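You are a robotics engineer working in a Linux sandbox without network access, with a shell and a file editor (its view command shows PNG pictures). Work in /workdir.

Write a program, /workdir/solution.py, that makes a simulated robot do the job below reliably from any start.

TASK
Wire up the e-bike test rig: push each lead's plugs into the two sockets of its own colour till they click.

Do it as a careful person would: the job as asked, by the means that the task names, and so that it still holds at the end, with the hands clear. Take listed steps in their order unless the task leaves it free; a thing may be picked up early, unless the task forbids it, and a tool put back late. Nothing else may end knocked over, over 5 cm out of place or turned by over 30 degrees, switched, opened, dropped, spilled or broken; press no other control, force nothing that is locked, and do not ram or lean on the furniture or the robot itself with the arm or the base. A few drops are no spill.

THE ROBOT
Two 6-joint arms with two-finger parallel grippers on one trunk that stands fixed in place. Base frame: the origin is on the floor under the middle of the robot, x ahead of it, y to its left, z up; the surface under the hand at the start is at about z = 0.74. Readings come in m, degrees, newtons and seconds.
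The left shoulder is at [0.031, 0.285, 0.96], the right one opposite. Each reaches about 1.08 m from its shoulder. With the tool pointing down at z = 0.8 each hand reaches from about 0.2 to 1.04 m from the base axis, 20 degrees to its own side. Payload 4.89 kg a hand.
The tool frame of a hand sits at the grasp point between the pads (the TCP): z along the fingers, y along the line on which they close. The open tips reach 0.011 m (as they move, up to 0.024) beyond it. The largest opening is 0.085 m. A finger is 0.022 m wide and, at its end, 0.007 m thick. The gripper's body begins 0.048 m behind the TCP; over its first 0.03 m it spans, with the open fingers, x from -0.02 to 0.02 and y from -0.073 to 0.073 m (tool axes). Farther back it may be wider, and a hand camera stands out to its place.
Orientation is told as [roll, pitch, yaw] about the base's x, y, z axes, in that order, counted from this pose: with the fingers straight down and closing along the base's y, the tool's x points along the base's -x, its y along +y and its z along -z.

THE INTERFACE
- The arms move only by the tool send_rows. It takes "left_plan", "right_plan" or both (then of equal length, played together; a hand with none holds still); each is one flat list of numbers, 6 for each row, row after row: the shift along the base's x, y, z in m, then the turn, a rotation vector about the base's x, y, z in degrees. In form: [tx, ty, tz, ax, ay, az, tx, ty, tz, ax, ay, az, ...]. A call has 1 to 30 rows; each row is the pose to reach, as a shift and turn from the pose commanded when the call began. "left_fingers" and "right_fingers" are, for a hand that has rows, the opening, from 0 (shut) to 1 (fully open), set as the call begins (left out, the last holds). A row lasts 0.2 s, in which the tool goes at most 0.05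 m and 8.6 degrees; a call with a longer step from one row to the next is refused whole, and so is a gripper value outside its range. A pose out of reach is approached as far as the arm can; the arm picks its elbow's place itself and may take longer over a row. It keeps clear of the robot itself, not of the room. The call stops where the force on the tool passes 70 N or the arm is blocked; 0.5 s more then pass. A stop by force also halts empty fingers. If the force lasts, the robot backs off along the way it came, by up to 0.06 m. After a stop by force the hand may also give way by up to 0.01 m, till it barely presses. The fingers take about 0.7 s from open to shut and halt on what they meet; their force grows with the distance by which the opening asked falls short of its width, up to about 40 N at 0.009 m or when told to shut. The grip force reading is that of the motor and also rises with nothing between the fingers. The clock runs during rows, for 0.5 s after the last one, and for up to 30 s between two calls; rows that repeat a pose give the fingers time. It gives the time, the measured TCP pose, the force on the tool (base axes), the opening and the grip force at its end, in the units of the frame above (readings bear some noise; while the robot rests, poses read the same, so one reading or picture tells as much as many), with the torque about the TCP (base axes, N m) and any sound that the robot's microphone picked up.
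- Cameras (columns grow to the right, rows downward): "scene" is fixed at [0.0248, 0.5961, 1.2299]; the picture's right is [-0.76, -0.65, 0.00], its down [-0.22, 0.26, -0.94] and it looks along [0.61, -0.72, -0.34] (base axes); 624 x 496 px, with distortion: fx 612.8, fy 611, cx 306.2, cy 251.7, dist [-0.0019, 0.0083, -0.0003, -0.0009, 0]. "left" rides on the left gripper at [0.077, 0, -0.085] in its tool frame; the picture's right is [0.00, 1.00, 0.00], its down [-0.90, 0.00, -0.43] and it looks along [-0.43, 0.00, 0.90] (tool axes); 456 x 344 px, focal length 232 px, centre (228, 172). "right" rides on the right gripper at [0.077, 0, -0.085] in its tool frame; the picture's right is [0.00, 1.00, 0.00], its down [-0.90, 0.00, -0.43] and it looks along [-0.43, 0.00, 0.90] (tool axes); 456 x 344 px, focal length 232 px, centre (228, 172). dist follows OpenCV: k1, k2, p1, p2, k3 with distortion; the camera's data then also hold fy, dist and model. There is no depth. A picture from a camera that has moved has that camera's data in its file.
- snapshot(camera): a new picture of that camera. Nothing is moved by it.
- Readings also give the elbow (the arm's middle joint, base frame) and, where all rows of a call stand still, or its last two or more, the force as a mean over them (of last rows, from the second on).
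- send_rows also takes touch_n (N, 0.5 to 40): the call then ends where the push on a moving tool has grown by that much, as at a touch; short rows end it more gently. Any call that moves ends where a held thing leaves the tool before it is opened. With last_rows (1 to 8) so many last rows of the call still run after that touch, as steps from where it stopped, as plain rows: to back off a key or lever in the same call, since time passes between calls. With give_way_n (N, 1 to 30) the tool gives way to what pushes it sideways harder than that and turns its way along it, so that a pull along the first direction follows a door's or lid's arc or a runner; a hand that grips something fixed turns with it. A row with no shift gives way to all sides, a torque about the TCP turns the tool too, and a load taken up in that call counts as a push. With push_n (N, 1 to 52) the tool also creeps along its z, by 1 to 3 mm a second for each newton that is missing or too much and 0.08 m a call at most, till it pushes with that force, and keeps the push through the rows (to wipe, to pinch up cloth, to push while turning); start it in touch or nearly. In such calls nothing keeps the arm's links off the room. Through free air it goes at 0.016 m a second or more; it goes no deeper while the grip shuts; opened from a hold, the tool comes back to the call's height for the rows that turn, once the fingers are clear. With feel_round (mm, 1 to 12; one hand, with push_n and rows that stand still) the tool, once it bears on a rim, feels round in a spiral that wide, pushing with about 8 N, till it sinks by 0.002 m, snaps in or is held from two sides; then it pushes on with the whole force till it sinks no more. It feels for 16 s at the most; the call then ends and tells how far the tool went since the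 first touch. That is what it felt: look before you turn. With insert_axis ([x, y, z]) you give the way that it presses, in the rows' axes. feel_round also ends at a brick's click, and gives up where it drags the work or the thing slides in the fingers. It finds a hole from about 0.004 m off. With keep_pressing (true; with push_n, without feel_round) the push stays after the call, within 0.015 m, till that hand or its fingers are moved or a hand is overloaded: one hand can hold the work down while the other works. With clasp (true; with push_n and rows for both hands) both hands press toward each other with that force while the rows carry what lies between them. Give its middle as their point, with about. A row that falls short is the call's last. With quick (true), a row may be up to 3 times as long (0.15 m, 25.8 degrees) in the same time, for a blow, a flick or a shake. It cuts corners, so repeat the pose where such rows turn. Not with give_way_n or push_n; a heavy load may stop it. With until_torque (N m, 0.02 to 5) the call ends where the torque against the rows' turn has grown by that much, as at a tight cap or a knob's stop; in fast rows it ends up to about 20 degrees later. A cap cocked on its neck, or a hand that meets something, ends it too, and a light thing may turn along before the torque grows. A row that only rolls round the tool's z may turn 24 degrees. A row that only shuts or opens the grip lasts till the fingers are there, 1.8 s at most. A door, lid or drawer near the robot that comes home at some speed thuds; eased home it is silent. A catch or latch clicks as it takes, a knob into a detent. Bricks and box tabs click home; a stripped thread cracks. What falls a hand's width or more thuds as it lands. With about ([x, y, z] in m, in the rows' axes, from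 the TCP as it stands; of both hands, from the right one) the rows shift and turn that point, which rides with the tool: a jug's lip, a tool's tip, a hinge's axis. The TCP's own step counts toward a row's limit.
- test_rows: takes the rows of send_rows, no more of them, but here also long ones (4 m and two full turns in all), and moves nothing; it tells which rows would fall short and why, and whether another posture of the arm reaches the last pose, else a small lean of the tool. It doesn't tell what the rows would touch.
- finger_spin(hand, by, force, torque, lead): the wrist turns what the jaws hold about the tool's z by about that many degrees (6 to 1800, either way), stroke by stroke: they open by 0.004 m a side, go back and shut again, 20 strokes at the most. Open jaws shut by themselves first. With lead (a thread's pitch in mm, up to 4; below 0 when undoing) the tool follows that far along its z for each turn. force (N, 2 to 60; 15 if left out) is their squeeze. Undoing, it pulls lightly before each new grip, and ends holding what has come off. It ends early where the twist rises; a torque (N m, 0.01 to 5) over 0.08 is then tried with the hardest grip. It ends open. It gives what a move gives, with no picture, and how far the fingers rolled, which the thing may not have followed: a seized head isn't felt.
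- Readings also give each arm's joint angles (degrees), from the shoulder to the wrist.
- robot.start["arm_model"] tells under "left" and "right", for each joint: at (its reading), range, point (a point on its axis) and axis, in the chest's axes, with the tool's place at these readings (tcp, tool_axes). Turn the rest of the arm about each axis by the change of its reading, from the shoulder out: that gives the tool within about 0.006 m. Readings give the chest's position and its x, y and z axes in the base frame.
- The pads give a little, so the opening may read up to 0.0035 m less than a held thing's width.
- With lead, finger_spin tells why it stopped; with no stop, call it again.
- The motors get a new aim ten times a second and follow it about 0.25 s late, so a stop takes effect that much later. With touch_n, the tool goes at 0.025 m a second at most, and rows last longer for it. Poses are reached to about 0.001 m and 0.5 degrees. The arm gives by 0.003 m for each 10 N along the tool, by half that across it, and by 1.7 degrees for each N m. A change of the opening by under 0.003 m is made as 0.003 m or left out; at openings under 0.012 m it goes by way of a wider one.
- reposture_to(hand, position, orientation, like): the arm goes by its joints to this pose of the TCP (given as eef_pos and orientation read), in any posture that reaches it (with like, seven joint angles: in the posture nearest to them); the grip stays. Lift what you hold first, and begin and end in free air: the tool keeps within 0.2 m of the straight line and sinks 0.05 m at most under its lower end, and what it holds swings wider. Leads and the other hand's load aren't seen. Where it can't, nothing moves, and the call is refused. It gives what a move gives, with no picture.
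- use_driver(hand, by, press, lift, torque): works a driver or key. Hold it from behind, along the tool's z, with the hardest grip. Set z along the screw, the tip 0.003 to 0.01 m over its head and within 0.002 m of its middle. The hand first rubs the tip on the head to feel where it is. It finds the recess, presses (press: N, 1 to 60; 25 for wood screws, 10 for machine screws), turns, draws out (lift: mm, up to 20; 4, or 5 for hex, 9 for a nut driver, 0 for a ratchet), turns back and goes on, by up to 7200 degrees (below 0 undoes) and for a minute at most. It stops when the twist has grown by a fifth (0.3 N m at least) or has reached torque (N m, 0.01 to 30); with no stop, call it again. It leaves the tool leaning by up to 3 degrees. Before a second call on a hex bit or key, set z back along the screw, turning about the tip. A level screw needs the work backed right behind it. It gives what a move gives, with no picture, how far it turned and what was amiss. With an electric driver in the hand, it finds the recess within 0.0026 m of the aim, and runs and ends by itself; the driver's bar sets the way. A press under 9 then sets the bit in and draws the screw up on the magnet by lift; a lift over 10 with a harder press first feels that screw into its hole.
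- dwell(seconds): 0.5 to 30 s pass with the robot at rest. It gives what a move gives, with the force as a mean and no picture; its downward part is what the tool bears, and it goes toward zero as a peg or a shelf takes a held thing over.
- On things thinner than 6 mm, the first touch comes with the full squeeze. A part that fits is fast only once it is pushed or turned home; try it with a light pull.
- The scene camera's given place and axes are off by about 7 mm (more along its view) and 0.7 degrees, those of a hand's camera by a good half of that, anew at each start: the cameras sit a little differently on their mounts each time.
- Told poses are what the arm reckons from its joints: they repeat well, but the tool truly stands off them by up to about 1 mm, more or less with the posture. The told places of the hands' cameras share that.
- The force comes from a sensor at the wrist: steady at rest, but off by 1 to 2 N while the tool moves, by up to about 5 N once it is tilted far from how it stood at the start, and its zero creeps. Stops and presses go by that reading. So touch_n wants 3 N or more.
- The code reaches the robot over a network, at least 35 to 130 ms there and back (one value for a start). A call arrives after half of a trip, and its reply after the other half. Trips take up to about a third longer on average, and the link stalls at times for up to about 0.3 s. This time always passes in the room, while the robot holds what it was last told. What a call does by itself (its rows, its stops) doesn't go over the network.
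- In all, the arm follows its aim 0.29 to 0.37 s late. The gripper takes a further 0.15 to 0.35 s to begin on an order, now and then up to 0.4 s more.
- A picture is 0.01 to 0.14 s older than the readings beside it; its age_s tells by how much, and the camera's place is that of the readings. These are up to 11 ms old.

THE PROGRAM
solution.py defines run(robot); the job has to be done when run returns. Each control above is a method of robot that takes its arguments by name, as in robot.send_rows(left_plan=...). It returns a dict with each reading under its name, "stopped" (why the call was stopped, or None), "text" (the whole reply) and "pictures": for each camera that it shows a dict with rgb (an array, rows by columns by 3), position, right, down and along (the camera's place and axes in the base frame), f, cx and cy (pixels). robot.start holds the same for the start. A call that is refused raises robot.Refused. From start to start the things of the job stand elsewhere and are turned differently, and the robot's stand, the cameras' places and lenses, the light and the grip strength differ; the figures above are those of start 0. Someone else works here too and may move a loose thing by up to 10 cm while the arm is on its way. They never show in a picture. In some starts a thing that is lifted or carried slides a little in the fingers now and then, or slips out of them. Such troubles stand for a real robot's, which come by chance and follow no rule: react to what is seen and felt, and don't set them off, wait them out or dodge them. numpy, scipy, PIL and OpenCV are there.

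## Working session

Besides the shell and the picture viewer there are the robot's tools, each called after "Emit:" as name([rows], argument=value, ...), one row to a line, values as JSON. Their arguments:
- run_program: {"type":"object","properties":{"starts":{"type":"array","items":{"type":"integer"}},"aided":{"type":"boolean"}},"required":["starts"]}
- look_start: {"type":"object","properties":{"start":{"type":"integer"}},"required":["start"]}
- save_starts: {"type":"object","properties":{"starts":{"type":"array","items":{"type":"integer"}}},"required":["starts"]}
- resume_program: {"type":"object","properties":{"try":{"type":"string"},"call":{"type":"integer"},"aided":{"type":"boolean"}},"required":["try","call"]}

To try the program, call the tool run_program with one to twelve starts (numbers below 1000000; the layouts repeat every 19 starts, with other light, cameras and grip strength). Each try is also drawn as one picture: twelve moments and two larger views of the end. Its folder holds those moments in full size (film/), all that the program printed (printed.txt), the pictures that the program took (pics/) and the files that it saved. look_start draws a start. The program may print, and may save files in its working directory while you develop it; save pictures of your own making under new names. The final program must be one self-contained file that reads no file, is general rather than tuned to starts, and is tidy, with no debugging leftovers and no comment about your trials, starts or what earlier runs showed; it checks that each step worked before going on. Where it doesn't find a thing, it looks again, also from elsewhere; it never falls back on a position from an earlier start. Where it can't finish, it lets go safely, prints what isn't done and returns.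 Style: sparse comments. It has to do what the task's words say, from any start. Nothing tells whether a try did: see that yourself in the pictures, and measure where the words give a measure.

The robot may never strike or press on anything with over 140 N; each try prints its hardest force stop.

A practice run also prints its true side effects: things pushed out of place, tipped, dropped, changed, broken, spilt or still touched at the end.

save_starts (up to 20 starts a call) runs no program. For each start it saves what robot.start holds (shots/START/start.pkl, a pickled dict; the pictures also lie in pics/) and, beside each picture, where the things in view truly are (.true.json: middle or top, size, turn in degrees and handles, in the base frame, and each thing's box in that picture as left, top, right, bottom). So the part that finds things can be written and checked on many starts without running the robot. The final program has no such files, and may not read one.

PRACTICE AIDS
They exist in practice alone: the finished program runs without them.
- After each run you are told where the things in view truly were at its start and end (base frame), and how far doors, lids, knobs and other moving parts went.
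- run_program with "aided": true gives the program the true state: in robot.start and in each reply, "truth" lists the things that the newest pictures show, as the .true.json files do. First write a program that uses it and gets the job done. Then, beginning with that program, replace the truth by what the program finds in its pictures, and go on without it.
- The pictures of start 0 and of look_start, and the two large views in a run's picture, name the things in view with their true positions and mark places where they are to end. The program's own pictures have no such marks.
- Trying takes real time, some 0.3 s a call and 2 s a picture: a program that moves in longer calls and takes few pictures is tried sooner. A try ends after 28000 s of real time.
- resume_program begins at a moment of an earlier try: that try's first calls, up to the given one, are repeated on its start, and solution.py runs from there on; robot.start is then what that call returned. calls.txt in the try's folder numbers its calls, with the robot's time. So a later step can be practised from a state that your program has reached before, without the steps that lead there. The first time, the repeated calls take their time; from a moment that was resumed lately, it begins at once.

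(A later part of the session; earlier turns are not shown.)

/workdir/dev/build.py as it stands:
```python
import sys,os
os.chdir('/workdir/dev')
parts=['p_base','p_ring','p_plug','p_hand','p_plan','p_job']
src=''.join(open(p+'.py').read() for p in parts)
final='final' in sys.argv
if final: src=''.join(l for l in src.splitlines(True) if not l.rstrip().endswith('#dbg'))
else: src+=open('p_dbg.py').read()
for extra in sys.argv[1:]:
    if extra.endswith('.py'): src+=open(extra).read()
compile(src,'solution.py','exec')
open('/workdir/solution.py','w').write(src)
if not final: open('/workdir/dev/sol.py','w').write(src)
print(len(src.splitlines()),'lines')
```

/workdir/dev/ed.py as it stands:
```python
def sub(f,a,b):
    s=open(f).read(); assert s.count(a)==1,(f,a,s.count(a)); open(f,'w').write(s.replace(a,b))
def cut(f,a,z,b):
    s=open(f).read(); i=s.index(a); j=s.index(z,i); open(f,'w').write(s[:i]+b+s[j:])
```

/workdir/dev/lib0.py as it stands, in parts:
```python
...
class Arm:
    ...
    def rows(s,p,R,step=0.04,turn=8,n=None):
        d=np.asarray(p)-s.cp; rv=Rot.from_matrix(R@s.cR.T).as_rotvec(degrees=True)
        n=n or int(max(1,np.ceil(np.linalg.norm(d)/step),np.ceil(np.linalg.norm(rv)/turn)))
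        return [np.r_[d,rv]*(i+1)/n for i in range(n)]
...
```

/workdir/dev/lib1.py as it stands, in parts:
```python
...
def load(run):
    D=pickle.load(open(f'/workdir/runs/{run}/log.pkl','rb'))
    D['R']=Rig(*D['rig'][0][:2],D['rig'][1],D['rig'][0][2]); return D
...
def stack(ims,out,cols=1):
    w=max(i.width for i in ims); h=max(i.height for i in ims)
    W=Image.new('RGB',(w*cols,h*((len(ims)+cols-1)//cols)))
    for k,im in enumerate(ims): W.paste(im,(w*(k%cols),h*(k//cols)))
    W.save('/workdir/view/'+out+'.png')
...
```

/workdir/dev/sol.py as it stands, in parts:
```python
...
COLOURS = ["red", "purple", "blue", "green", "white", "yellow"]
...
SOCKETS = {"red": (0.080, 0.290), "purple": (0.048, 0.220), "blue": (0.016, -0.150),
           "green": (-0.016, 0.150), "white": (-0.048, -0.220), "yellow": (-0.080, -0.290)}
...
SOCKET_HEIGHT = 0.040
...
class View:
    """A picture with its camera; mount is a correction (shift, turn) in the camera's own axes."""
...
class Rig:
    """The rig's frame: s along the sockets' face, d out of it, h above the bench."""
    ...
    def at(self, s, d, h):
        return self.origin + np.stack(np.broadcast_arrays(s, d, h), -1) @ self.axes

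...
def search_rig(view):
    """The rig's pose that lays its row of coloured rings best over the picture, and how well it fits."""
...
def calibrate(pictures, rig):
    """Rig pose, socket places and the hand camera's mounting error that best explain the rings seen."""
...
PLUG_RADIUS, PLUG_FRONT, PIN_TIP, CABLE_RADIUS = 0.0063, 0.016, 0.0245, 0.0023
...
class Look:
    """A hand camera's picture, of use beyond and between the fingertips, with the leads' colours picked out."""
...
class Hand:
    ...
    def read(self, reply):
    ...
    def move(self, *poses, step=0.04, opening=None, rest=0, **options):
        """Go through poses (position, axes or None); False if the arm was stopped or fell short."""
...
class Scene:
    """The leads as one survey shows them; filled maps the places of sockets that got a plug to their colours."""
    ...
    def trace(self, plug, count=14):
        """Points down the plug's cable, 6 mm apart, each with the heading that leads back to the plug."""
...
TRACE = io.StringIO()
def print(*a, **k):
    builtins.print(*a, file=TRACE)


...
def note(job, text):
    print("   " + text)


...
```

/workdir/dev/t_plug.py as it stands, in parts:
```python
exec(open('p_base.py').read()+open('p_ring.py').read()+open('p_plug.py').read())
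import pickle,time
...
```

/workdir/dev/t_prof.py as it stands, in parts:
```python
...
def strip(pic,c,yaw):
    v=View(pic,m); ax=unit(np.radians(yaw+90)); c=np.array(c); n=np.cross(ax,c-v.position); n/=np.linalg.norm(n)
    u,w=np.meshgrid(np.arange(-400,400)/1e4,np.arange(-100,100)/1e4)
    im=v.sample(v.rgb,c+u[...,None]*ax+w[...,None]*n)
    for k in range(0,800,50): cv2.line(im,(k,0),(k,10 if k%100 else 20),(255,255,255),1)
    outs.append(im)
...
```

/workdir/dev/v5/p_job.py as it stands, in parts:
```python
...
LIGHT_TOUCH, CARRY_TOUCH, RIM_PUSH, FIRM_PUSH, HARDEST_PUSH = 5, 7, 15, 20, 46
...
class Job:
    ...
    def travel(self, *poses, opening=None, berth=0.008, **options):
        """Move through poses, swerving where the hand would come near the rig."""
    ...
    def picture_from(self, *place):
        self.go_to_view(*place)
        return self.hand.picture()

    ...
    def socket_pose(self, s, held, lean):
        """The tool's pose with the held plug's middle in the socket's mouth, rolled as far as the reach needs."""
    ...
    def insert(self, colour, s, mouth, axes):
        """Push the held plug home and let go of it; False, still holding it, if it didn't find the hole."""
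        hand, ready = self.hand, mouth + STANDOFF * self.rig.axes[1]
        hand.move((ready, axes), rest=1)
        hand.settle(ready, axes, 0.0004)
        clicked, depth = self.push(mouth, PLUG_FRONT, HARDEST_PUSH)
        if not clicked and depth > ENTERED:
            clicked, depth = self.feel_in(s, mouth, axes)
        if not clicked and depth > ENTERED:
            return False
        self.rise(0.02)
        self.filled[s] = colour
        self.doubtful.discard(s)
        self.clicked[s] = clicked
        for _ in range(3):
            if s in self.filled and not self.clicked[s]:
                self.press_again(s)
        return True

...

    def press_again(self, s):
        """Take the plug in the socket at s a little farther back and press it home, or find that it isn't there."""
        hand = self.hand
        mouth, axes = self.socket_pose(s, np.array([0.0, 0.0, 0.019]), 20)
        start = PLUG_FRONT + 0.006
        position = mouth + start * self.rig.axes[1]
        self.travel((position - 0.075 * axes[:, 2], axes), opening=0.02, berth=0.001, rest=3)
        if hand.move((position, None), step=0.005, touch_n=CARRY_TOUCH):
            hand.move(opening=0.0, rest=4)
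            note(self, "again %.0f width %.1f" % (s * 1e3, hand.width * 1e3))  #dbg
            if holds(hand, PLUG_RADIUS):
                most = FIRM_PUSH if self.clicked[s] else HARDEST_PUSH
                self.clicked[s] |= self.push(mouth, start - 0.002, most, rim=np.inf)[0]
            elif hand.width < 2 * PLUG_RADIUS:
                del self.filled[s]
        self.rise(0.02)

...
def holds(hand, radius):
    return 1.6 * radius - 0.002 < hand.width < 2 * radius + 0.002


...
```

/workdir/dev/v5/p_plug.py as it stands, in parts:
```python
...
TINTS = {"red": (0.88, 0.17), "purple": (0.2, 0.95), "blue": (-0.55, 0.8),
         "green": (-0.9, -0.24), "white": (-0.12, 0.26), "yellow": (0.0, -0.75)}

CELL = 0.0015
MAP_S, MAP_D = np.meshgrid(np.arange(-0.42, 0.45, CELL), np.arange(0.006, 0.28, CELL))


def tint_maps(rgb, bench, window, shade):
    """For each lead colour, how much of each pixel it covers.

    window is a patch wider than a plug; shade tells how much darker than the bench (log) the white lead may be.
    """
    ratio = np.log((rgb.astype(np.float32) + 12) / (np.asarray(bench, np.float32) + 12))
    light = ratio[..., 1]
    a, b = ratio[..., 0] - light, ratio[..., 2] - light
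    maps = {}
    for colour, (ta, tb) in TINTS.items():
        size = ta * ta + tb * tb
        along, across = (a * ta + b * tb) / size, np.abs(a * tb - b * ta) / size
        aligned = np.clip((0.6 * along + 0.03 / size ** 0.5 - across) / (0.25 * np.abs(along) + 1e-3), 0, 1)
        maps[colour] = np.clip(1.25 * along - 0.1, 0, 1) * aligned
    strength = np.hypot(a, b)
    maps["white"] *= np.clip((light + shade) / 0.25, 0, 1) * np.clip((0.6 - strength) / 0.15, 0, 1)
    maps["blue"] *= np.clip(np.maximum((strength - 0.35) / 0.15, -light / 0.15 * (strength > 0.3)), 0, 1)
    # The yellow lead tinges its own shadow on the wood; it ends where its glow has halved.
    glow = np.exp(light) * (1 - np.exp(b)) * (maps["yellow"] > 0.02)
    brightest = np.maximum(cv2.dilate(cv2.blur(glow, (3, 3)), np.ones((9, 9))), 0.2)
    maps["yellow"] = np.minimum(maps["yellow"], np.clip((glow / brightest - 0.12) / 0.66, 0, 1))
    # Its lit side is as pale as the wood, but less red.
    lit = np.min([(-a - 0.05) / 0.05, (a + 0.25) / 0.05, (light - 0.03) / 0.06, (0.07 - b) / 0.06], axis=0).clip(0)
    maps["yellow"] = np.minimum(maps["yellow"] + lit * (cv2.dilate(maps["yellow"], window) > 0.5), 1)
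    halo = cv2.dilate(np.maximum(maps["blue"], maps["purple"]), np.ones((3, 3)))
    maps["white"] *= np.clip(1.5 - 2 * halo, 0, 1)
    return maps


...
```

```bash
cd /workdir/dev; cat > w3.py <<'EOF'
from lib1 import *
import os
ims=[];rows=[]
dirs={}
for d in glob.glob('/workdir/shots/*'): dirs[int(os.path.basename(d))]=d
for d in glob.glob('/workdir/runs/0*'):
    dirs.setdefault(int(d.split('start')[1]),d)
for s,d in sorted(dirs.items()):
    for cam in ('left','right','scene'):
        p=f'{d}/pics/000_{cam}.png'
        if not os.path.exists(p): continue
        rgb=cv2.imread(p)[...,::-1]
        v=np.percentile(rgb[:rgb.shape[0]//2].reshape(-1,3),70,axis=0)
        rows.append((s,cam,v,p))
print(len(dirs),len(rows))
L=np.array([np.log(r[2]/r[2][1]) for r in rows])
for cam in ('left','right','scene'):
    idx=[i for i,r in enumerate(rows) if r[1]==cam]
    m=np.median(L[idx],0); print(cam,len(idx),m.round(2),L[idx].std(0).round(2))
    dist=np.linalg.norm(L[idx]-m,axis=1)
    for j in np.argsort(-dist)[:8]:
        r=rows[idx[j]]; print('  ',r[0],r[2].round(),(L[idx[j]]-m).round(2))
        im=Image.open(r[3]).convert('RGB').resize((228,172)); ImageDraw.Draw(im).text((2,2),f'{r[0]} {cam}',fill=(255,0,0)); ims.append(im)
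stack(ims,'w3',8)
EOF
python w3.py
```

```text
169 504
left 168 [ 0.09  0.   -0.2 ] [0.05 0.   0.06]
   239 [162. 228. 246.] [-0.43  0.    0.28]
   6 [173. 141. 100.] [ 0.11  0.   -0.14]
   9 [179. 151. 105.] [ 0.08  0.   -0.16]
   30 [251. 195. 148.] [ 0.16  0.   -0.07]
   2003 [161. 155. 147.] [-0.05  0.    0.15]
   68 [175. 180. 155.] [-0.12  0.    0.05]
   65 [193. 180. 166.] [-0.02  0.    0.12]
   207 [199. 169. 125.] [ 0.07  0.   -0.1 ]
right 168 [ 0.11  0.   -0.14] [0.05 0.   0.08]
   1 [148. 171. 194.] [-0.26  0.    0.27]
   40 [122. 130. 156.] [-0.18  0.    0.32]
   2011 [156. 159. 192.] [-0.13  0.    0.33]
   21 [152. 141. 163.] [-0.04  0.    0.28]
   2035 [172. 164. 174.] [-0.06  0.    0.2 ]
   2014 [199. 201. 200.] [-0.12  0.    0.13]
   57 [186. 171. 177.] [-0.03  0.    0.17]
   209 [176. 151. 155.] [0.04 0.   0.17]
scene 168 [ 0.03  0.   -0.06] [0.06 0.   0.05]
   1011 [152. 135. 104.] [ 0.09  0.   -0.2 ]
   239 [109. 132. 121.] [-0.22  0.   -0.03]
   0 [103. 124. 113.] [-0.21  0.   -0.03]
   1002 [130. 154. 138.] [-0.2   0.   -0.05]
   2010 [115. 135. 118.] [-0.19  0.   -0.08]
   24 [111. 130. 118.] [-0.18  0.   -0.04]
   1007 [197. 165. 142.] [ 0.15  0.   -0.09]
   2022 [130. 140. 117.] [-0.1   0.   -0.12]
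```

View /workdir/view/w3.png

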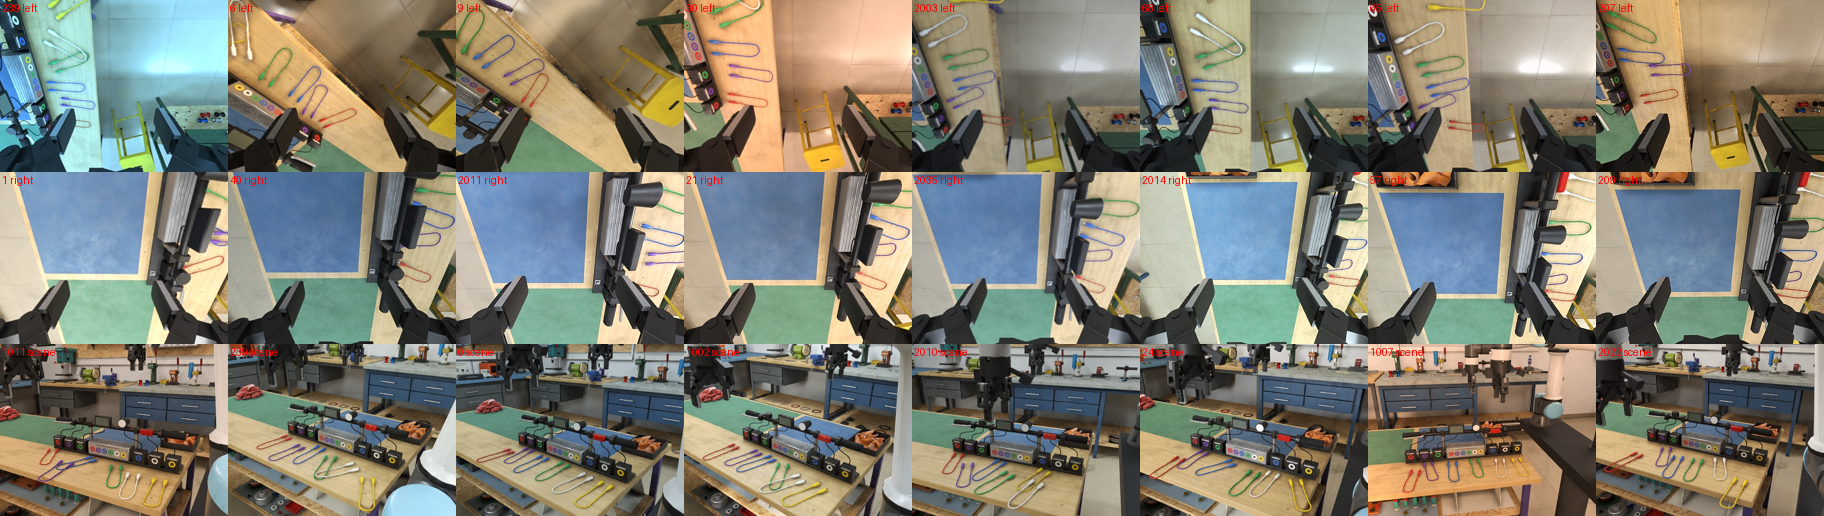

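```bash
cd /workdir/dev; cat ed.py; cat > w4.py <<'EOF'
"""First-survey plug detection against truth; optional synthetic gains."""
from lib1 import *
from multiprocessing import Pool
F=pickle.load(open('first.pkl','rb'))
gain=np.array(eval(sys.argv[2])) if len(sys.argv)>2 else None
def one(f):
    rig=Rig(*f['rig']); pics=f['pics']
    if gain is not None:
        pics=[dict(p,rgb=(p['rgb']*gain).clip(0,255).astype(np.uint8)) for p in pics]
    sc=Scene([Look(View(p,f['mount']),rig,t,0.3) for p,t in zip(pics,f['tips'])],rig,{})
    return f['run'],{c:[(p.pose,p.score) for p in ps] for c,ps in sc.plugs.items()},{c:len(v) for c,v in sc.cloud.items()},sc.cloud['white']
if __name__=='__main__':
    if gain is not None: F=[f for f in F if f['start'] in (211,212,229,71,43,220,87,106,52,86,79,40)]
    with Pool(2) as p: out=p.map(one,F)
    pickle.dump(out,open(f'/tmp/w4_{sys.argv[1]}.pkl','wb'))
    for r,pl,n,_ in out:
        miss=[c for c in pl if len(pl[c])<2]
        if miss or gain is not None: print(r,'missing',miss,[round(s,2) for _,s in pl['white']],n['white'])
    print('mean white score',np.mean([s for _,pl,_,_ in out for _,s in pl['white']]))
EOF
time python w4.py old
```

```text
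def sub(f,a,b):
    s=open(f).read(); assert s.count(a)==1,(f,a,s.count(a)); open(f,'w').write(s.replace(a,b))
def cut(f,a,z,b):
    s=open(f).read(); i=s.index(a); j=s.index(z,i); open(f,'w').write(s[:i]+b+s[j:])
028_start239 missing ['white'] [] 0
mean white score 0.9326008214980741
real	3m44.881s
user	6m53.015s
sys	0m1.345s
```

```bash
cd /workdir/dev; python - <<'EOF'
from ed import *
sub('p_plug.py','''"yellow": (0.0, -0.75)}

''','''"yellow": (0.0, -0.75)}
# How much brighter than the bench the white lead is in red, green and blue (log).
WHITE_GAIN = np.array([0.17, 0.29, 0.55], np.float32)

''')
sub('p_plug.py','''    halo = cv2.dilate(np.maximum(maps["blue"]''','''    # Burnt out, the white lead loses its tint and is only brighter than the wood round it.
    around = np.maximum(cv2.medianBlur(np.ascontiguousarray(rgb), 2 * len(window) + 1), 0.8 * bench)
    gain = np.where(rgb > 249, 1, np.log((rgb + 12.0) / (around + 12)) / WHITE_GAIN).min(-1)
    maps["white"] = np.maximum(maps["white"], np.clip(1.4 * gain - 0.3, 0, 1) * (rgb[..., 2] > 249), dtype=np.float32)
    halo = cv2.dilate(np.maximum(maps["blue"]''')
EOF
python build.py; cat > w5.py <<'EOF'
from lib1 import *
F={f['run']:f for f in pickle.load(open('first.pkl','rb'))}
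ims=[]
for r in sys.argv[1:]:
    f=F[r]; rig=Rig(*f['rig'])
    for k in range(4):
        ims.append(Image.fromarray(f['pics'][k]['rgb']))
    for k in range(4):
        L=Look(View(f['pics'][k],f['mount']),rig,f['tips'][k],0.3)
        ims.append(Image.fromarray(np.dstack([L.tints['white']*255,L.masks['white']*255,L.tints['white']*255]).astype(np.uint8)))
stack(ims,'w5',4)
EOF
python w5.py 028_start239 020_start44
```

```text
1562 lines
```

View /workdir/view/w5.png

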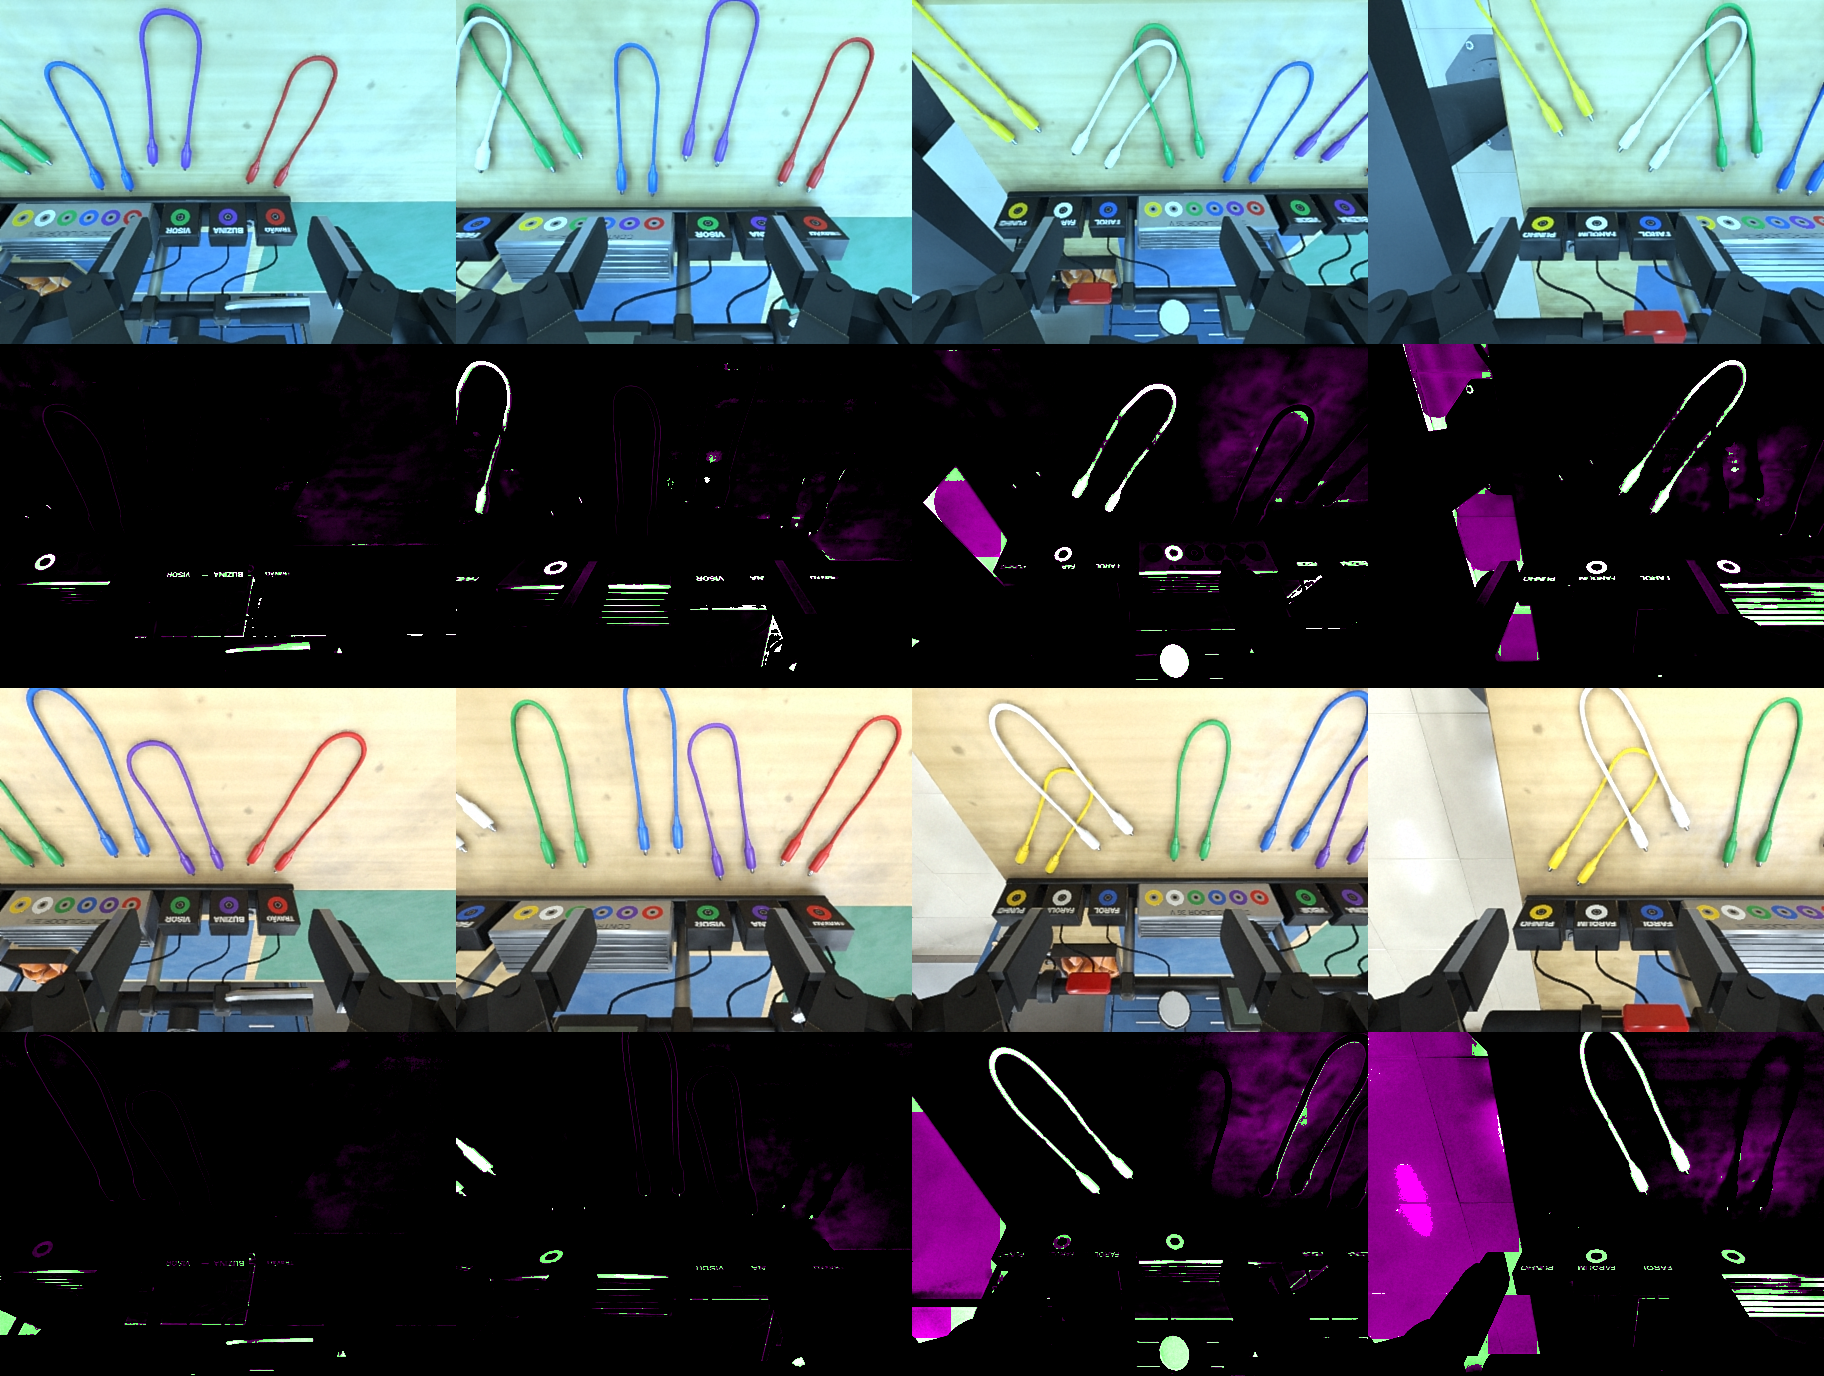

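```bash
cd /workdir/dev; python w4.py new; cat > w6.py <<'EOF'
import pickle,sys,numpy as np
A={r[0]:r for r in pickle.load(open('/tmp/w4_old.pkl','rb'))}; B=pickle.load(open(f'/tmp/w4_{sys.argv[1]}.pkl','rb'))
for r,pl,n,_ in B:
    for c in pl:
        for pose,s in pl[c]:
            if not A[r][1][c]: print(r,c,'new',pose.round(4),round(s,2)); continue
            q=min(A[r][1][c],key=lambda q:np.linalg.norm(q[0][:3]-pose[:3])); d=np.linalg.norm(q[0][:3]-pose[:3])
            if d>0.001 or abs((q[0][3]-pose[3]+np.pi)%(2*np.pi)-np.pi)>0.06: print(r,c,'moved %.1f'%(d*1e3),(pose-q[0]).round(4),round(q[1],2),round(s,2))
    if abs(n['white']-A[r][2]['white'])>60: print(r,'white cloud',A[r][2]['white'],n['white'])
EOF
python w6.py new
```

```text
mean white score 0.9370237600058318
028_start239 white new [ 0.4013  0.0555  0.7492  4.1695 -0.1   ] 0.84
028_start239 white new [0.4411 0.0263 0.7459 4.2195 0.    ] 0.72
028_start239 white cloud 0 97
```

```bash
cd /workdir/dev; python w4.py cyan "(0.95,1.5,2.0)"; python w6.py cyan; python w4.py hot "(1.45,1.45,1.5)"; python w6.py hot; python w4.py blue "(1.0,1.1,2.0)"; python w6.py blue; python w4.py green "(1.0,1.6,1.2)"; python w6.py green; python w4.py mag "(1.5,1.0,1.7)"; python w6.py mag
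```

```text
020_start40 missing [] [0.99, 0.87] 249
020_start43 missing [] [0.95, 0.86] 211
023_start52 missing [] [0.65, 0.6] 242
025_start106 missing [] [0.71, 0.69] 290
025_start87 missing [] [0.9, 0.81] 237
026_start71 missing [] [0.76, 0.64] 340
026_start79 missing [] [0.97, 0.83] 186
026_start86 missing [] [0.97, 0.82] 159
027_start211 missing [] [0.98, 0.92] 257
028_start212 missing [] [0.98, 0.9] 293
028_start220 missing [] [0.83, 0.76] 313
028_start229 missing [] [0.66, 0.59] 263
mean white score 0.8183590744932493
020_start43 white moved 1.2 [-0.0002 -0.0006 -0.001   0.      0.02  ] 0.96 0.86
020_start43 white cloud 290 211
025_start106 white moved 3.5 [0.     0.0025 0.0025 0.     0.    ] 0.95 0.69
025_start106 white cloud 222 290
026_start71 white moved 1.8 [-0.0003 -0.0004 -0.0017 -0.04    0.    ] 0.92 0.76
026_start71 white moved 1.7 [ 0.     -0.0007 -0.0015  0.0255  0.    ] 0.91 0.64
026_start71 white cloud 229 340
026_start79 white cloud 276 186
026_start86 white cloud 271 159
028_start212 white cloud 205 293
028_start220 red moved 4.3 [ 0.0007  0.002   0.0037  0.06   -0.15  ] 0.84 0.6
028_start220 red moved 1.7 [ 0.0012 -0.0003  0.0012  0.08   -0.14  ] 0.84 0.59
028_start220 blue moved 1.1 [ 0.0003  0.0008  0.0007 -0.01    0.    ] 0.96 0.8
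028_start220 white moved 10.3 [ 0.0019  0.008   0.0062 -0.02    0.    ] 0.92 0.76
028_start220 white cloud 248 313
028_start229 white moved 1.4 [-0.0008  0.0009 -0.0008 -0.09    0.    ] 0.94 0.66
028_start229 white moved 2.6 [-0.0015 -0.0013 -0.0017 -0.02    0.01  ] 0.93 0.59
028_start229 white cloud 168 263
020_start40 missing [] [0.98, 0.97] 487
020_start43 missing [] [0.99, 0.98] 287
023_start52 missing [] [0.98, 0.97] 1035
025_start106 missing [] [0.96, 0.95] 837
025_start87 missing [] [0.98, 0.97] 820
026_start71 missing [] [0.92, 0.92] 301
026_start79 missing [] [0.99, 0.96] 1145
026_start86 missing [] [0.99, 0.93] 1390
027_start211 missing [] [0.99, 0.98] 257
028_start212 missing [] [0.98, 0.98] 317
028_start220 missing [] [0.91, 0.9] 1382
028_start229 missing [] [0.94, 0.93] 173
mean white score 0.9615823154648145
020_start40 white cloud 266 487
023_start52 white cloud 290 1035
025_start106 white cloud 222 837
025_start87 white cloud 214 820
026_start71 white cloud 229 301
026_start79 white cloud 276 1145
026_start86 white cloud 271 1390
028_start212 white cloud 205 317
028_start220 red moved 1.8 [-0.0003 -0.0017  0.0004  0.1    -0.23  ] 0.84 0.67
028_start220 red moved 2.1 [-0.0013 -0.      0.0017  0.07   -0.14  ] 0.84 0.62
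028_start220 blue moved 1.5 [-0.0002  0.0015  0.0002  0.04   -0.05  ] 0.96 0.9
028_start220 white cloud 248 1382
020_start40 missing [] [0.99, 0.86] 238
020_start43 missing [] [0.95, 0.87] 213
023_start52 missing [] [0.64, 0.62] 216
025_start106 missing [] [0.7, 0.68] 276
025_start87 missing [] [0.92, 0.82] 223
026_start71 missing [] [0.76, 0.64] 333
026_start79 missing [] [0.97, 0.83] 181
026_start86 missing [] [0.97, 0.82] 181
027_start211 missing [] [0.99, 0.92] 274
028_start212 missing [] [0.98, 0.9] 290
028_start220 missing [] [0.83, 0.75] 754
028_start229 missing [] [0.65, 0.59] 220
mean white score 0.8186118602752686
020_start43 white moved 1.2 [-0.0002 -0.0006 -0.001   0.      0.02  ] 0.96 0.87
020_start43 white cloud 290 213
023_start52 white cloud 290 216
025_start106 white moved 2.9 [-0.0005  0.0015  0.0025  0.03   -0.03  ] 0.95 0.7
026_start71 white moved 1.8 [-0.0003 -0.0004 -0.0017 -0.04    0.    ] 0.92 0.76
026_start71 white moved 1.7 [ 0.     -0.0007 -0.0015  0.0255  0.    ] 0.91 0.64
026_start71 white cloud 229 333
026_start79 white cloud 276 181
026_start86 white cloud 271 181
028_start212 white cloud 205 290
028_start220 blue moved 1.3 [ 0.0003  0.001   0.0007 -0.02    0.    ] 0.96 0.87
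028_start220 white moved 2.1 [0.0005 0.0015 0.0015 0.02   0.    ] 0.9 0.83
028_start220 white moved 581.4 [ 0.5798  0.0348  0.0247 -1.0772  0.    ] 0.92 0.75
028_start220 white cloud 248 754
028_start229 white moved 1.4 [-0.0008  0.0009 -0.0008 -0.09    0.    ] 0.94 0.65
028_start229 white moved 2.6 [-0.0015 -0.0013 -0.0017 -0.02    0.01  ] 0.93 0.59
020_start40 missing [] [0.95, 0.89] 14
020_start43 missing ['white'] [0.92] 22
023_start52 missing ['white'] [] 68
025_start106 missing ['white'] [] 52
025_start87 missing ['white'] [] 39
026_start71 missing ['white'] [0.81] 151
026_start79 missing [] [0.89, 0.84] 6
026_start86 missing ['white'] [] 52
027_start211 missing [] [0.94, 0.93] 175
028_start212 missing [] [0.91, 0.84] 325
028_start220 missing ['red', 'white'] [] 113
028_start229 missing ['white'] [] 13
mean white score 0.8928733229637146
020_start40 white moved 1.1 [-0.0003 -0.0008 -0.0007  0.01    0.    ] 0.94 0.89
020_start40 white cloud 266 14
020_start43 white cloud 290 22
023_start52 red moved 1.2 [ 0.0005 -0.0004 -0.001   0.      0.    ] 0.93 0.9
023_start52 yellow moved 1.1 [ 0.0002  0.001   0.0003 -0.02    0.    ] 0.92 0.82
023_start52 white cloud 290 68
025_start106 white cloud 222 52
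025_start87 white cloud 214 39
026_start71 white cloud 229 151
026_start79 white cloud 276 6
026_start86 white cloud 271 52
027_start211 white cloud 245 175
028_start212 white cloud 205 325
028_start220 red moved 37.6 [-0.0161  0.0157  0.0302 -0.0445  0.01  ] 0.84 0.52
028_start220 yellow moved 1.1 [-0.0005  0.001  -0.     -0.01    0.    ] 0.9 0.79
028_start220 white cloud 248 113
028_start229 white cloud 168 13
020_start40 missing [] [0.99, 0.92] 180
020_start43 missing [] [0.98, 0.95] 292
023_start52 missing [] [0.8, 0.79] 375
025_start106 missing [] [0.96, 0.9] 528
025_start87 missing [] [0.96, 0.91] 512
026_start71 missing [] [0.89, 0.86] 269
026_start79 missing [] [0.98, 0.93] 279
026_start86 missing [] [0.97, 0.91] 310
027_start211 missing [] [0.99, 0.98] 255
028_start212 missing [] [0.98, 0.98] 340
028_start220 missing [] [0.94, 0.93] 251
028_start229 missing [] [0.9, 0.86] 303
mean white score 0.9275143221020699
020_start40 white cloud 266 180
023_start52 white cloud 290 375
025_start106 white cloud 222 528
025_start87 white cloud 214 512
026_start79 red moved 1.0 [-0.0007 -0.0001  0.0007  0.      0.    ] 0.93 0.85
028_start212 white cloud 205 340
028_start220 red moved 3.4 [-0.0018  0.0008  0.0027 -0.0255  0.01  ] 0.84 0.7
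028_start220 blue moved 1.5 [ 0.0007  0.0005 -0.0012 -0.04    0.    ] 0.96 0.97
028_start220 blue moved 2.0 [-0.0002  0.0018  0.001   0.05   -0.09  ] 0.96 0.96
028_start220 green moved 1.2 [ 0.0001  0.0006 -0.001  -0.04    0.    ] 0.92 0.79
028_start220 white moved 1.1 [ 0.0005  0.001   0.0003 -0.01    0.    ] 0.92 0.93
028_start229 white moved 1.0 [-0.0003 -0.0006 -0.0007  0.01    0.    ] 0.94 0.9
028_start229 white cloud 168 303
```

```bash
cd /workdir/dev; python - <<'EOF'
from ed import *
cut('p_plug.py','    # Burnt out, the white lead loses','    halo = cv2.dilate(np.maximum(maps["blue"]','''    # Burnt out, the white lead loses its tint and is only brighter than the wood round it.
    burnt, around = rgb > 249, np.maximum(cv2.medianBlur(rgb.copy(), 2 * len(window) + 1), 0.8 * bench)
    gain = np.where(burnt, 1, np.log((rgb + 12.0) / (around + 12)) / WHITE_GAIN).min(-1)
    maps["white"] = np.maximum(maps["white"], np.clip(1.4 * gain - 0.3, 0, 1) * burnt.any(-1), dtype=np.float32)
''')
EOF
python build.py; python w4.py new; python w6.py new; python w4.py green "(1.0,1.6,1.2)"; python w6.py green
```

```text
1562 lines
mean white score 0.9376954011619091
028_start239 white new [ 0.4013  0.0555  0.7492  4.1695 -0.1   ] 0.84
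028_start239 white new [0.4411 0.0263 0.7459 4.2195 0.    ] 0.72
028_start239 white cloud 0 97
020_start40 missing [] [0.96, 0.91] 14
020_start43 missing [] [0.97, 0.94] 19
023_start52 missing ['white'] [] 72
025_start106 missing ['white'] [] 92
025_start87 missing ['white'] [] 74
026_start71 missing [] [0.9, 0.71] 242
026_start79 missing [] [0.94, 0.91] 3
026_start86 missing ['white'] [0.91] 56
027_start211 missing [] [0.95, 0.93] 217
028_start212 missing [] [0.91, 0.84] 224
028_start220 missing ['red', 'white'] [] 113
028_start229 missing ['white'] [] 13
mean white score 0.9072296756964463
020_start40 white cloud 266 14
020_start43 white cloud 290 19
023_start52 red moved 1.2 [ 0.0005 -0.0004 -0.001   0.      0.    ] 0.93 0.9
023_start52 yellow moved 1.1 [ 0.0002  0.001   0.0003 -0.02    0.    ] 0.92 0.82
023_start52 white cloud 290 72
025_start106 white cloud 222 92
025_start87 white cloud 214 74
026_start71 white moved 1.2 [-0.0005 -0.0007 -0.0008  0.01    0.02  ] 0.91 0.9
026_start79 white cloud 276 3
026_start86 white cloud 271 56
028_start220 red moved 37.6 [-0.0161  0.0157  0.0302 -0.0445  0.01  ] 0.84 0.52
028_start220 yellow moved 1.1 [-0.0005  0.001  -0.     -0.01    0.    ] 0.9 0.79
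028_start220 white cloud 248 113
028_start229 white cloud 168 13
```

```bash
cd /workdir; sed -n 108,150p runs/028_start212/calls.txt | cut -c1-200; cat dev/p_dbg.py | head -120
```

```text
108 204.0 s send_rows
109 205.2 s send_rows
110 208.9 s send_rows
111 210.8 s send_rows
112 218.5 s send_rows
113 218.5 s snapshot
114 219.7 s send_rows
115 220.8 s send_rows
116 221.9 s send_rows
117 223.0 s send_rows
118 225.2 s send_rows
119 226.5 s send_rows
120 227.8 s send_rows
121 228.9 s send_rows
122 230.1 s send_rows
123 232.2 s send_rows
124 237.7 s send_rows
125 239.2 s send_rows
126 243.0 s send_rows
127 245.1 s send_rows
128 246.4 s send_rows
129 247.7 s send_rows
130 248.9 s send_rows
131 250.2 s send_rows
132 251.5 s send_rows
133 252.8 s send_rows
134 254.2 s send_rows
135 256.1 s send_rows
136 261.6 s send_rows
137 263.1 s send_rows
138 266.9 s send_rows
139 269.0 s send_rows
140 270.3 s send_rows
141 271.6 s send_rows
142 272.8 s send_rows
143 274.1 s send_rows
144 275.4 s send_rows
145 276.8 s send_rows
146 277.9 s send_rows
147 279.2 s send_rows
148 280.9 s send_rows
149 286.4 s send_rows
150 288.0 s send_rows


import pickle, time, io, traceback, builtins
TRACE = io.StringIO()


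def print(*a, **k):
    builtins.print(*a, file=TRACE)


LOG = dict(log=[], scenes=[])
STATE = dict(reply=None, calls=0, t0=time.time(), truth={})
np.set_printoptions(suppress=True, precision=3, linewidth=200)


def note_reply(reply):
    STATE["reply"] = reply
    if reply.get("stopped") or "out of reach" in reply.get("text", ""):
        text = str(reply.get("stopped") or "out of reach")
        print("   !! t%.0f %s F %s" % (reply["time"], "touch" if "as much as was asked" in text else text[:150], reply["left_ft_force"]))
    heard = str(reply.get("heard") or "")
    if heard and heard != "snap":
        print("   !! t%.0f heard: %s" % (reply["time"], heard))


def note(job, text):
    print("   " + text)


def note_rig(job):
    LOG.update(rig=(job.rig.origin.copy(), job.rig.yaw), mount=job.mount.copy(), places=job.places)
    print("rig", job.rig.origin, round(np.degrees(job.rig.yaw), 1), "mount", job.mount * 1e3)


def note_look(job, tag, look):
    hand = job.hand
    picture = dict(look.view.picture)
    LOG["log"].append(dict(tag=tag, pic=picture, p=hand.position, R=hand.axes, w=hand.width, tips=hand.fingertips(),
                           truth=STATE.get("snap_truth"), t=hand.reply["time"], call=STATE["calls"], seated=dict(job.filled), mount=job.mount.copy(), origin=job.rig.origin.copy()))


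def describe(job, plug):
    s, d, h = job.rig.local(plug.centre) * 1e3
    text = "%s(%.0f,%.0f,%.0f %.0f/%.0f %.2f)" % (plug.colour[:3], s, d, h, np.degrees(wrap(plug.heading - job.rig.inward)), np.degrees(plug.pitch), plug.score)
    return text


def truth_near(colour, point):
    things = [t for t in STATE.get("snap_truth") or [] if t["name"] == colour + " plug"]
    return min(things, key=lambda t: np.linalg.norm(np.array(t["centre"]) - point), default=None)


def note_scene(job, scene):
    lost = set(job.filled) - set(scene.seated)
    missing = [c for c in scene.plugs if len(scene.plugs[c]) < len(scene.vacant[c])]
    print("#%d call %d t%.0f real %.0f seated %d%s%s" % (len(LOG["log"]) - len(scene.looks), STATE["calls"], job.hand.reply["time"], time.time() - STATE["t0"], len(scene.seated),
          " LOST %s" % lost if lost else "", " MISSING %s" % missing if missing else ""))


def note_plug(job, text, plug):
    true = truth_near(plug.colour, plug.centre)
    off = " err %s" % (job.rig.axes @ (plug.centre - true["centre"]) * 1e3).round(1) if true else ""
    print("   %s %s%s" % (describe(job, plug), text, off))


def grip_text(rig, grip):
    return grip and "at %s r%.0f face %.0f%s lean %d open %.0f low %.1f entry %s exit %s cost %.1f" % (
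        (rig.local(grip.point) * 1e3).round(), grip.radius * 1e3, np.degrees(wrap(grip.heading - rig.inward)), " SKEW%.0f" % np.degrees(grip.skew) if grip.skew else "", grip.lean, grip.opening * 1e3,
        (grip.point[2] + grip.radius + 0.002 - grip.over - rig.bench) * 1e3,
        None if grip.entry is None else (grip.level @ grip.entry * 1e3).round()[:2], (grip.level @ grip.exit * 1e3).round()[:2], grip.cost)


def note_grip(job, text, grip):
    print("   %s grip" % text, grip_text(job.rig, grip))


def note_held(job, tag, colour, held, look, text):
    hand = job.hand
    note_look(job, tag, look)
    LOG["log"][-1].update(held=held, colour=colour)
    true = truth_near(colour, hand.position)
    if true:
        text += " true %s tilt %s" % (((true["centre"] - hand.position) @ hand.axes * 1e3).round(1), true.get("tilt"))
    print("   %s held %s %s" % (tag, (held * 1e3).round(1), text))


class Counted:
    def __init__(self, robot):
        self._robot, self.start = robot, robot.start
        self.Refused = robot.Refused

    def __getattr__(self, name):
        def call(**k):
            STATE["calls"] += 1
            reply = getattr(self._robot, name)(**k)
            if name == "snapshot":
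                STATE["snap_truth"] = reply.get("truth")
            return reply
        return call


_run = run


def run(robot):
    try:
        _run(Counted(robot))
    except Exception:
        print(traceback.format_exc())
    finally:
        open("trace.txt", "w").write(TRACE.getvalue())
        builtins.print("\n".join(TRACE.getvalue().splitlines()[-2:]))
        pickle.dump(LOG, open("log.pkl", "wb"))
```

```bash
cd /workdir/runs; python - <<'EOF'
import glob,re
n=0
for t in sorted(glob.glob('0[12]*/trace.txt')):
    if int(t[:3])<17: continue
    L=open(t).read().splitlines()
    for i,l in enumerate(L):
        if l.strip().startswith('push') and 'snap' not in l:
            prev=L[i-1].strip()
            nxt=[x.strip()[:170] for x in L[i+1:i+6] if x.strip().startswith(('again','push','feel'))]
            if prev.startswith('pre') and nxt and nxt[0].startswith('again'):
                print(t[:14],l.strip()[:170]); [print('        ',x) for x in nxt]
EOF
cd /workdir/dev; python w4.py amber "(1.5,1.15,0.75)" | tail -13
```

```text
023_start57/tr push | 24.1 19N  | 21.3 22N  | 18.3 22N  | 15.3 22N  | 12.9 22N
         again 220 width 0.0
         again 220 width 0.0
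025_start106/t push | 22.0 20N  | 21.4 26N  | 19.8 31N  | 17.8 33N  | 14.6 32N  | 11.1 30N
         again -16 width 0.0
         again -16 width 0.0
025_start65/tr push | 21.9 19N  | 19.7 22N  | 17.8 24N  | 14.9 25N  | 12.7 26N
         again -16 width 12.9
         push | 22.3 9N  | 21.5 15N  | 18.6 16N snap | 17.7 22N
025_start70/tr push | 21.9 20N  | 19.5 22N  | 16.5 21N  | 13.6 21N  | 10.7 21N
         again -150 width 12.5
         push | 22.4 8N  | 22.2 16N  | 21.9 24N  | 18.1 24N snap | 17.8 32N
020_start40 missing [] [0.96, 0.95] 286
020_start43 missing [] [0.98, 0.96] 291
023_start52 missing [] [0.97, 0.94] 379
025_start106 missing [] [0.94, 0.93] 427
025_start87 missing [] [0.95, 0.95] 405
026_start71 missing [] [0.92, 0.91] 251
026_start79 missing [] [0.97, 0.94] 319
026_start86 missing [] [0.98, 0.95] 330
027_start211 missing [] [0.99, 0.98] 253
028_start212 missing [] [0.98, 0.98] 255
028_start220 missing [] [0.93, 0.9] 263
028_start229 missing [] [0.92, 0.9] 161
mean white score 0.949602705736955
```

```bash
cd /workdir/dev; python - <<'EOF'
from ed import *
sub('p_job.py','''        for _ in range(3):
            if s in self.filled and not self.clicked[s]:
                self.press_again(s)
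''','''        for sag in (0, 6, 10, 0, -5):
            if s in self.filled and not self.clicked[s]:
                self.press_again(s, sag)
''')
cut('p_job.py','    def press_again(self, s):','                most = FIRM_PUSH if','''    def press_again(self, s, sag=0):
        """Take the plug in the socket at s a little farther back and press it home, or find that it isn't there.

        A plug may have jammed askew: it is taken as if its tail hung by sag degrees, and is levelled first.
        """
        hand = self.hand
        mouth, axes = self.socket_pose(s, np.array([0.0, 0.0, 0.019]), 20)
        start = PLUG_FRONT + 0.006
        hole, level = self.rig.at(self.places[s], 0, SOCKET_HEIGHT), mouth + start * self.rig.axes[1]
        droop = Rotation.from_rotvec(-np.radians(sag) * self.rig.axes[0]).as_matrix()
        position, askew = hole + droop @ (level - hole), droop @ axes
        self.travel((position - 0.075 * askew[:, 2], askew), opening=0.02, berth=0.001, rest=3)
        if hand.move((position, None), step=0.005, touch_n=CARRY_TOUCH):
            hand.move(opening=0.0, rest=4)
            note(self, "again %.0f sag %d width %.1f" % (s * 1e3, sag, hand.width * 1e3))  #dbg
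            if holds(hand, PLUG_RADIUS):
                if sag:
                    hand.move((level, axes), rest=1)
''')
EOF
sed -n '/def press_again/,/def mishaps/p' p_job.py
python - <<'EOF'
import sys; sys.path.insert(0,'/workdir/dev')
from lib1 import *
f=[f for f in pickle.load(open('/workdir/dev/first.pkl','rb')) if f['run']=='028_start212'][0]
rig,mount,places=calibrate(f['rings'],search_rig(View(f['rings'][0]))[1])
open('/workdir/dev/x3.py','w').write(f'''

def _run(robot):
    job = Job(robot)
    job.rig = Rig({rig.origin[0]}, {rig.origin[1]}, {rig.yaw}, {rig.bench})
    job.places = dict(zip([s for colour in COLOURS for s in SOCKETS[colour]], {[float(p) for p in places]}))
    s = -0.290
    job.filled[s], job.clicked[s] = "yellow", False
    for sag in (0, 6, 10, 0, -5):
        if s in job.filled and not job.clicked[s]:
            job.press_again(s, sag)
    job.picture_from(-0.27, 0.19, 0.12, 45, 0)
    builtins.print(TRACE.getvalue())
''')
EOF
cat x3.py; python build.py x3.py
```

```text
    def press_again(self, s, sag=0):
        """Take the plug in the socket at s a little farther back and press it home, or find that it isn't there.

        A plug may have jammed askew: it is taken as if its tail hung by sag degrees, and is levelled first.
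        """
        hand = self.hand
        mouth, axes = self.socket_pose(s, np.array([0.0, 0.0, 0.019]), 20)
        start = PLUG_FRONT + 0.006
        hole, level = self.rig.at(self.places[s], 0, SOCKET_HEIGHT), mouth + start * self.rig.axes[1]
        droop = Rotation.from_rotvec(-np.radians(sag) * self.rig.axes[0]).as_matrix()
        position, askew = hole + droop @ (level - hole), droop @ axes
        self.travel((position - 0.075 * askew[:, 2], askew), opening=0.02, berth=0.001, rest=3)
        if hand.move((position, None), step=0.005, touch_n=CARRY_TOUCH):
            hand.move(opening=0.0, rest=4)
            note(self, "again %.0f sag %d width %.1f" % (s * 1e3, sag, hand.width * 1e3))  #dbg
            if holds(hand, PLUG_RADIUS):
                if sag:
                    hand.move((level, axes), rest=1)
                most = FIRM_PUSH if self.clicked[s] else HARDEST_PUSH
                self.clicked[s] |= self.push(mouth, start - 0.002, most, rim=np.inf)[0]
            elif hand.width < 2 * PLUG_RADIUS:
                del self.filled[s]
        self.rise(0.02)

    def mishaps(self, plug):


def _run(robot):
    job = Job(robot)
    job.rig = Rig(0.6969311543213447, 0.05562172148280479, 0.7870156375456214, 0.7412818068467489)
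    job.places = dict(zip([s for colour in COLOURS for s in SOCKETS[colour]], [0.07984227960787464, 0.2896195886462225, 0.047981288319091826, 0.21984660002030965, 0.016056402885741776, -0.14972378906267844, -0.015909682435211788, 0.149848581978474, -0.04785612675438055, -0.2198405332119587, -0.07992128397229073, -0.2899520327806202]))
    s = -0.290
    job.filled[s], job.clicked[s] = "yellow", False
    for sag in (0, 6, 10, 0, -5):
        if s in job.filled and not job.clicked[s]:
            job.press_again(s, sag)
    job.picture_from(-0.27, 0.19, 0.12, 45, 0)
    builtins.print(TRACE.getvalue())
1582 lines
```

Emit:
resume_program(try="028_start212", call=124)

```text
start 212: the program ran to its end; ended at 288 s after 27 calls; force stops 0; side effects: none; picture: runs/040_start212/film.png
truly, at the start (base frame, m): red lead middle [0.764, 0.398, 0.743]; red plug middle [0.846, 0.346, 0.746], turned -135.0 degrees; red plug middle [0.816, 0.316, 0.746], turned -135.0 degrees; purple lead middle [0.681, 0.349, 0.743]; purple plug middle [0.73, 0.265, 0.746], turned -162.0 degrees; purple plug middle [0.69, 0.253, 0.746], turned -162.0 degrees; green lead middle [0.574, 0.103, 0.743]; green plug middle [0.664, 0.067, 0.746], turned -124.0 degrees; green plug middle [0.64, 0.032, 0.746], turned -124.0 degrees; blue lead middle [0.64, 0.199, 0.743]; blue plug middle [0.723, 0.149, 0.746], turned -134.0 degrees; blue plug middle [0.694, 0.119, 0.746], turned -134.0 degrees; white lead middle [0.448, 0.008, 0.743]; white plug middle [0.54, -0.022, 0.746], turned -121.0 degrees; white plug middle [0.519, -0.059, 0.746], turned -121.0 degrees; yellow lead middle [0.389, -0.076, 0.743]
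truly, at the end (base frame, m): red lead middle [0.764, 0.398, 0.743]; red plug middle [0.846, 0.346, 0.746], turned -135.0 degrees; red plug middle [0.816, 0.316, 0.746], turned -135.0 degrees; purple lead middle [0.681, 0.349, 0.743]; purple plug middle [0.73, 0.265, 0.746], turned -162.0 degrees; purple plug middle [0.69, 0.253, 0.746], turned -162.0 degrees; green lead middle [0.673, 0.171, 0.764]; green plug middle [0.791, 0.17, 0.78], turned -134.0 degrees; green plug middle [0.673, 0.054, 0.779], turned -135.0 degrees; blue lead middle [0.64, 0.199, 0.743]; blue plug middle [0.723, 0.149, 0.746], turned -134.0 degrees; blue plug middle [0.694, 0.119, 0.746], turned -134.0 degrees; white lead middle [0.448, 0.008, 0.743]; white plug middle [0.54, -0.022, 0.746], turned -121.0 degrees; white plug middle [0.519, -0.059, 0.746], turned -121.0 degrees; yellow lead middle [0.501, -0.013, 0.769]
   again -290 sag 0 width 12.7
   push | 21.9 10N  | 21.6 18N  | 21.0 24N  | 19.4 28N  | 17.3 30N  | 14.5 30N  | 11.6 30N 
   again -290 sag 6 width 12.5
   push | 22.0 10N  | 21.6 17N  | 18.2 15N  | 16.8 20N snap | 16.3 28N 

   again -290 sag 6 width 12.5
   push | 22.0 10N  | 21.6 17N  | 18.2 15N  | 16.8 20N snap | 16.3 28N
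```

```bash
cd /workdir/dev; python build.py
```

```text
1569 lines
```

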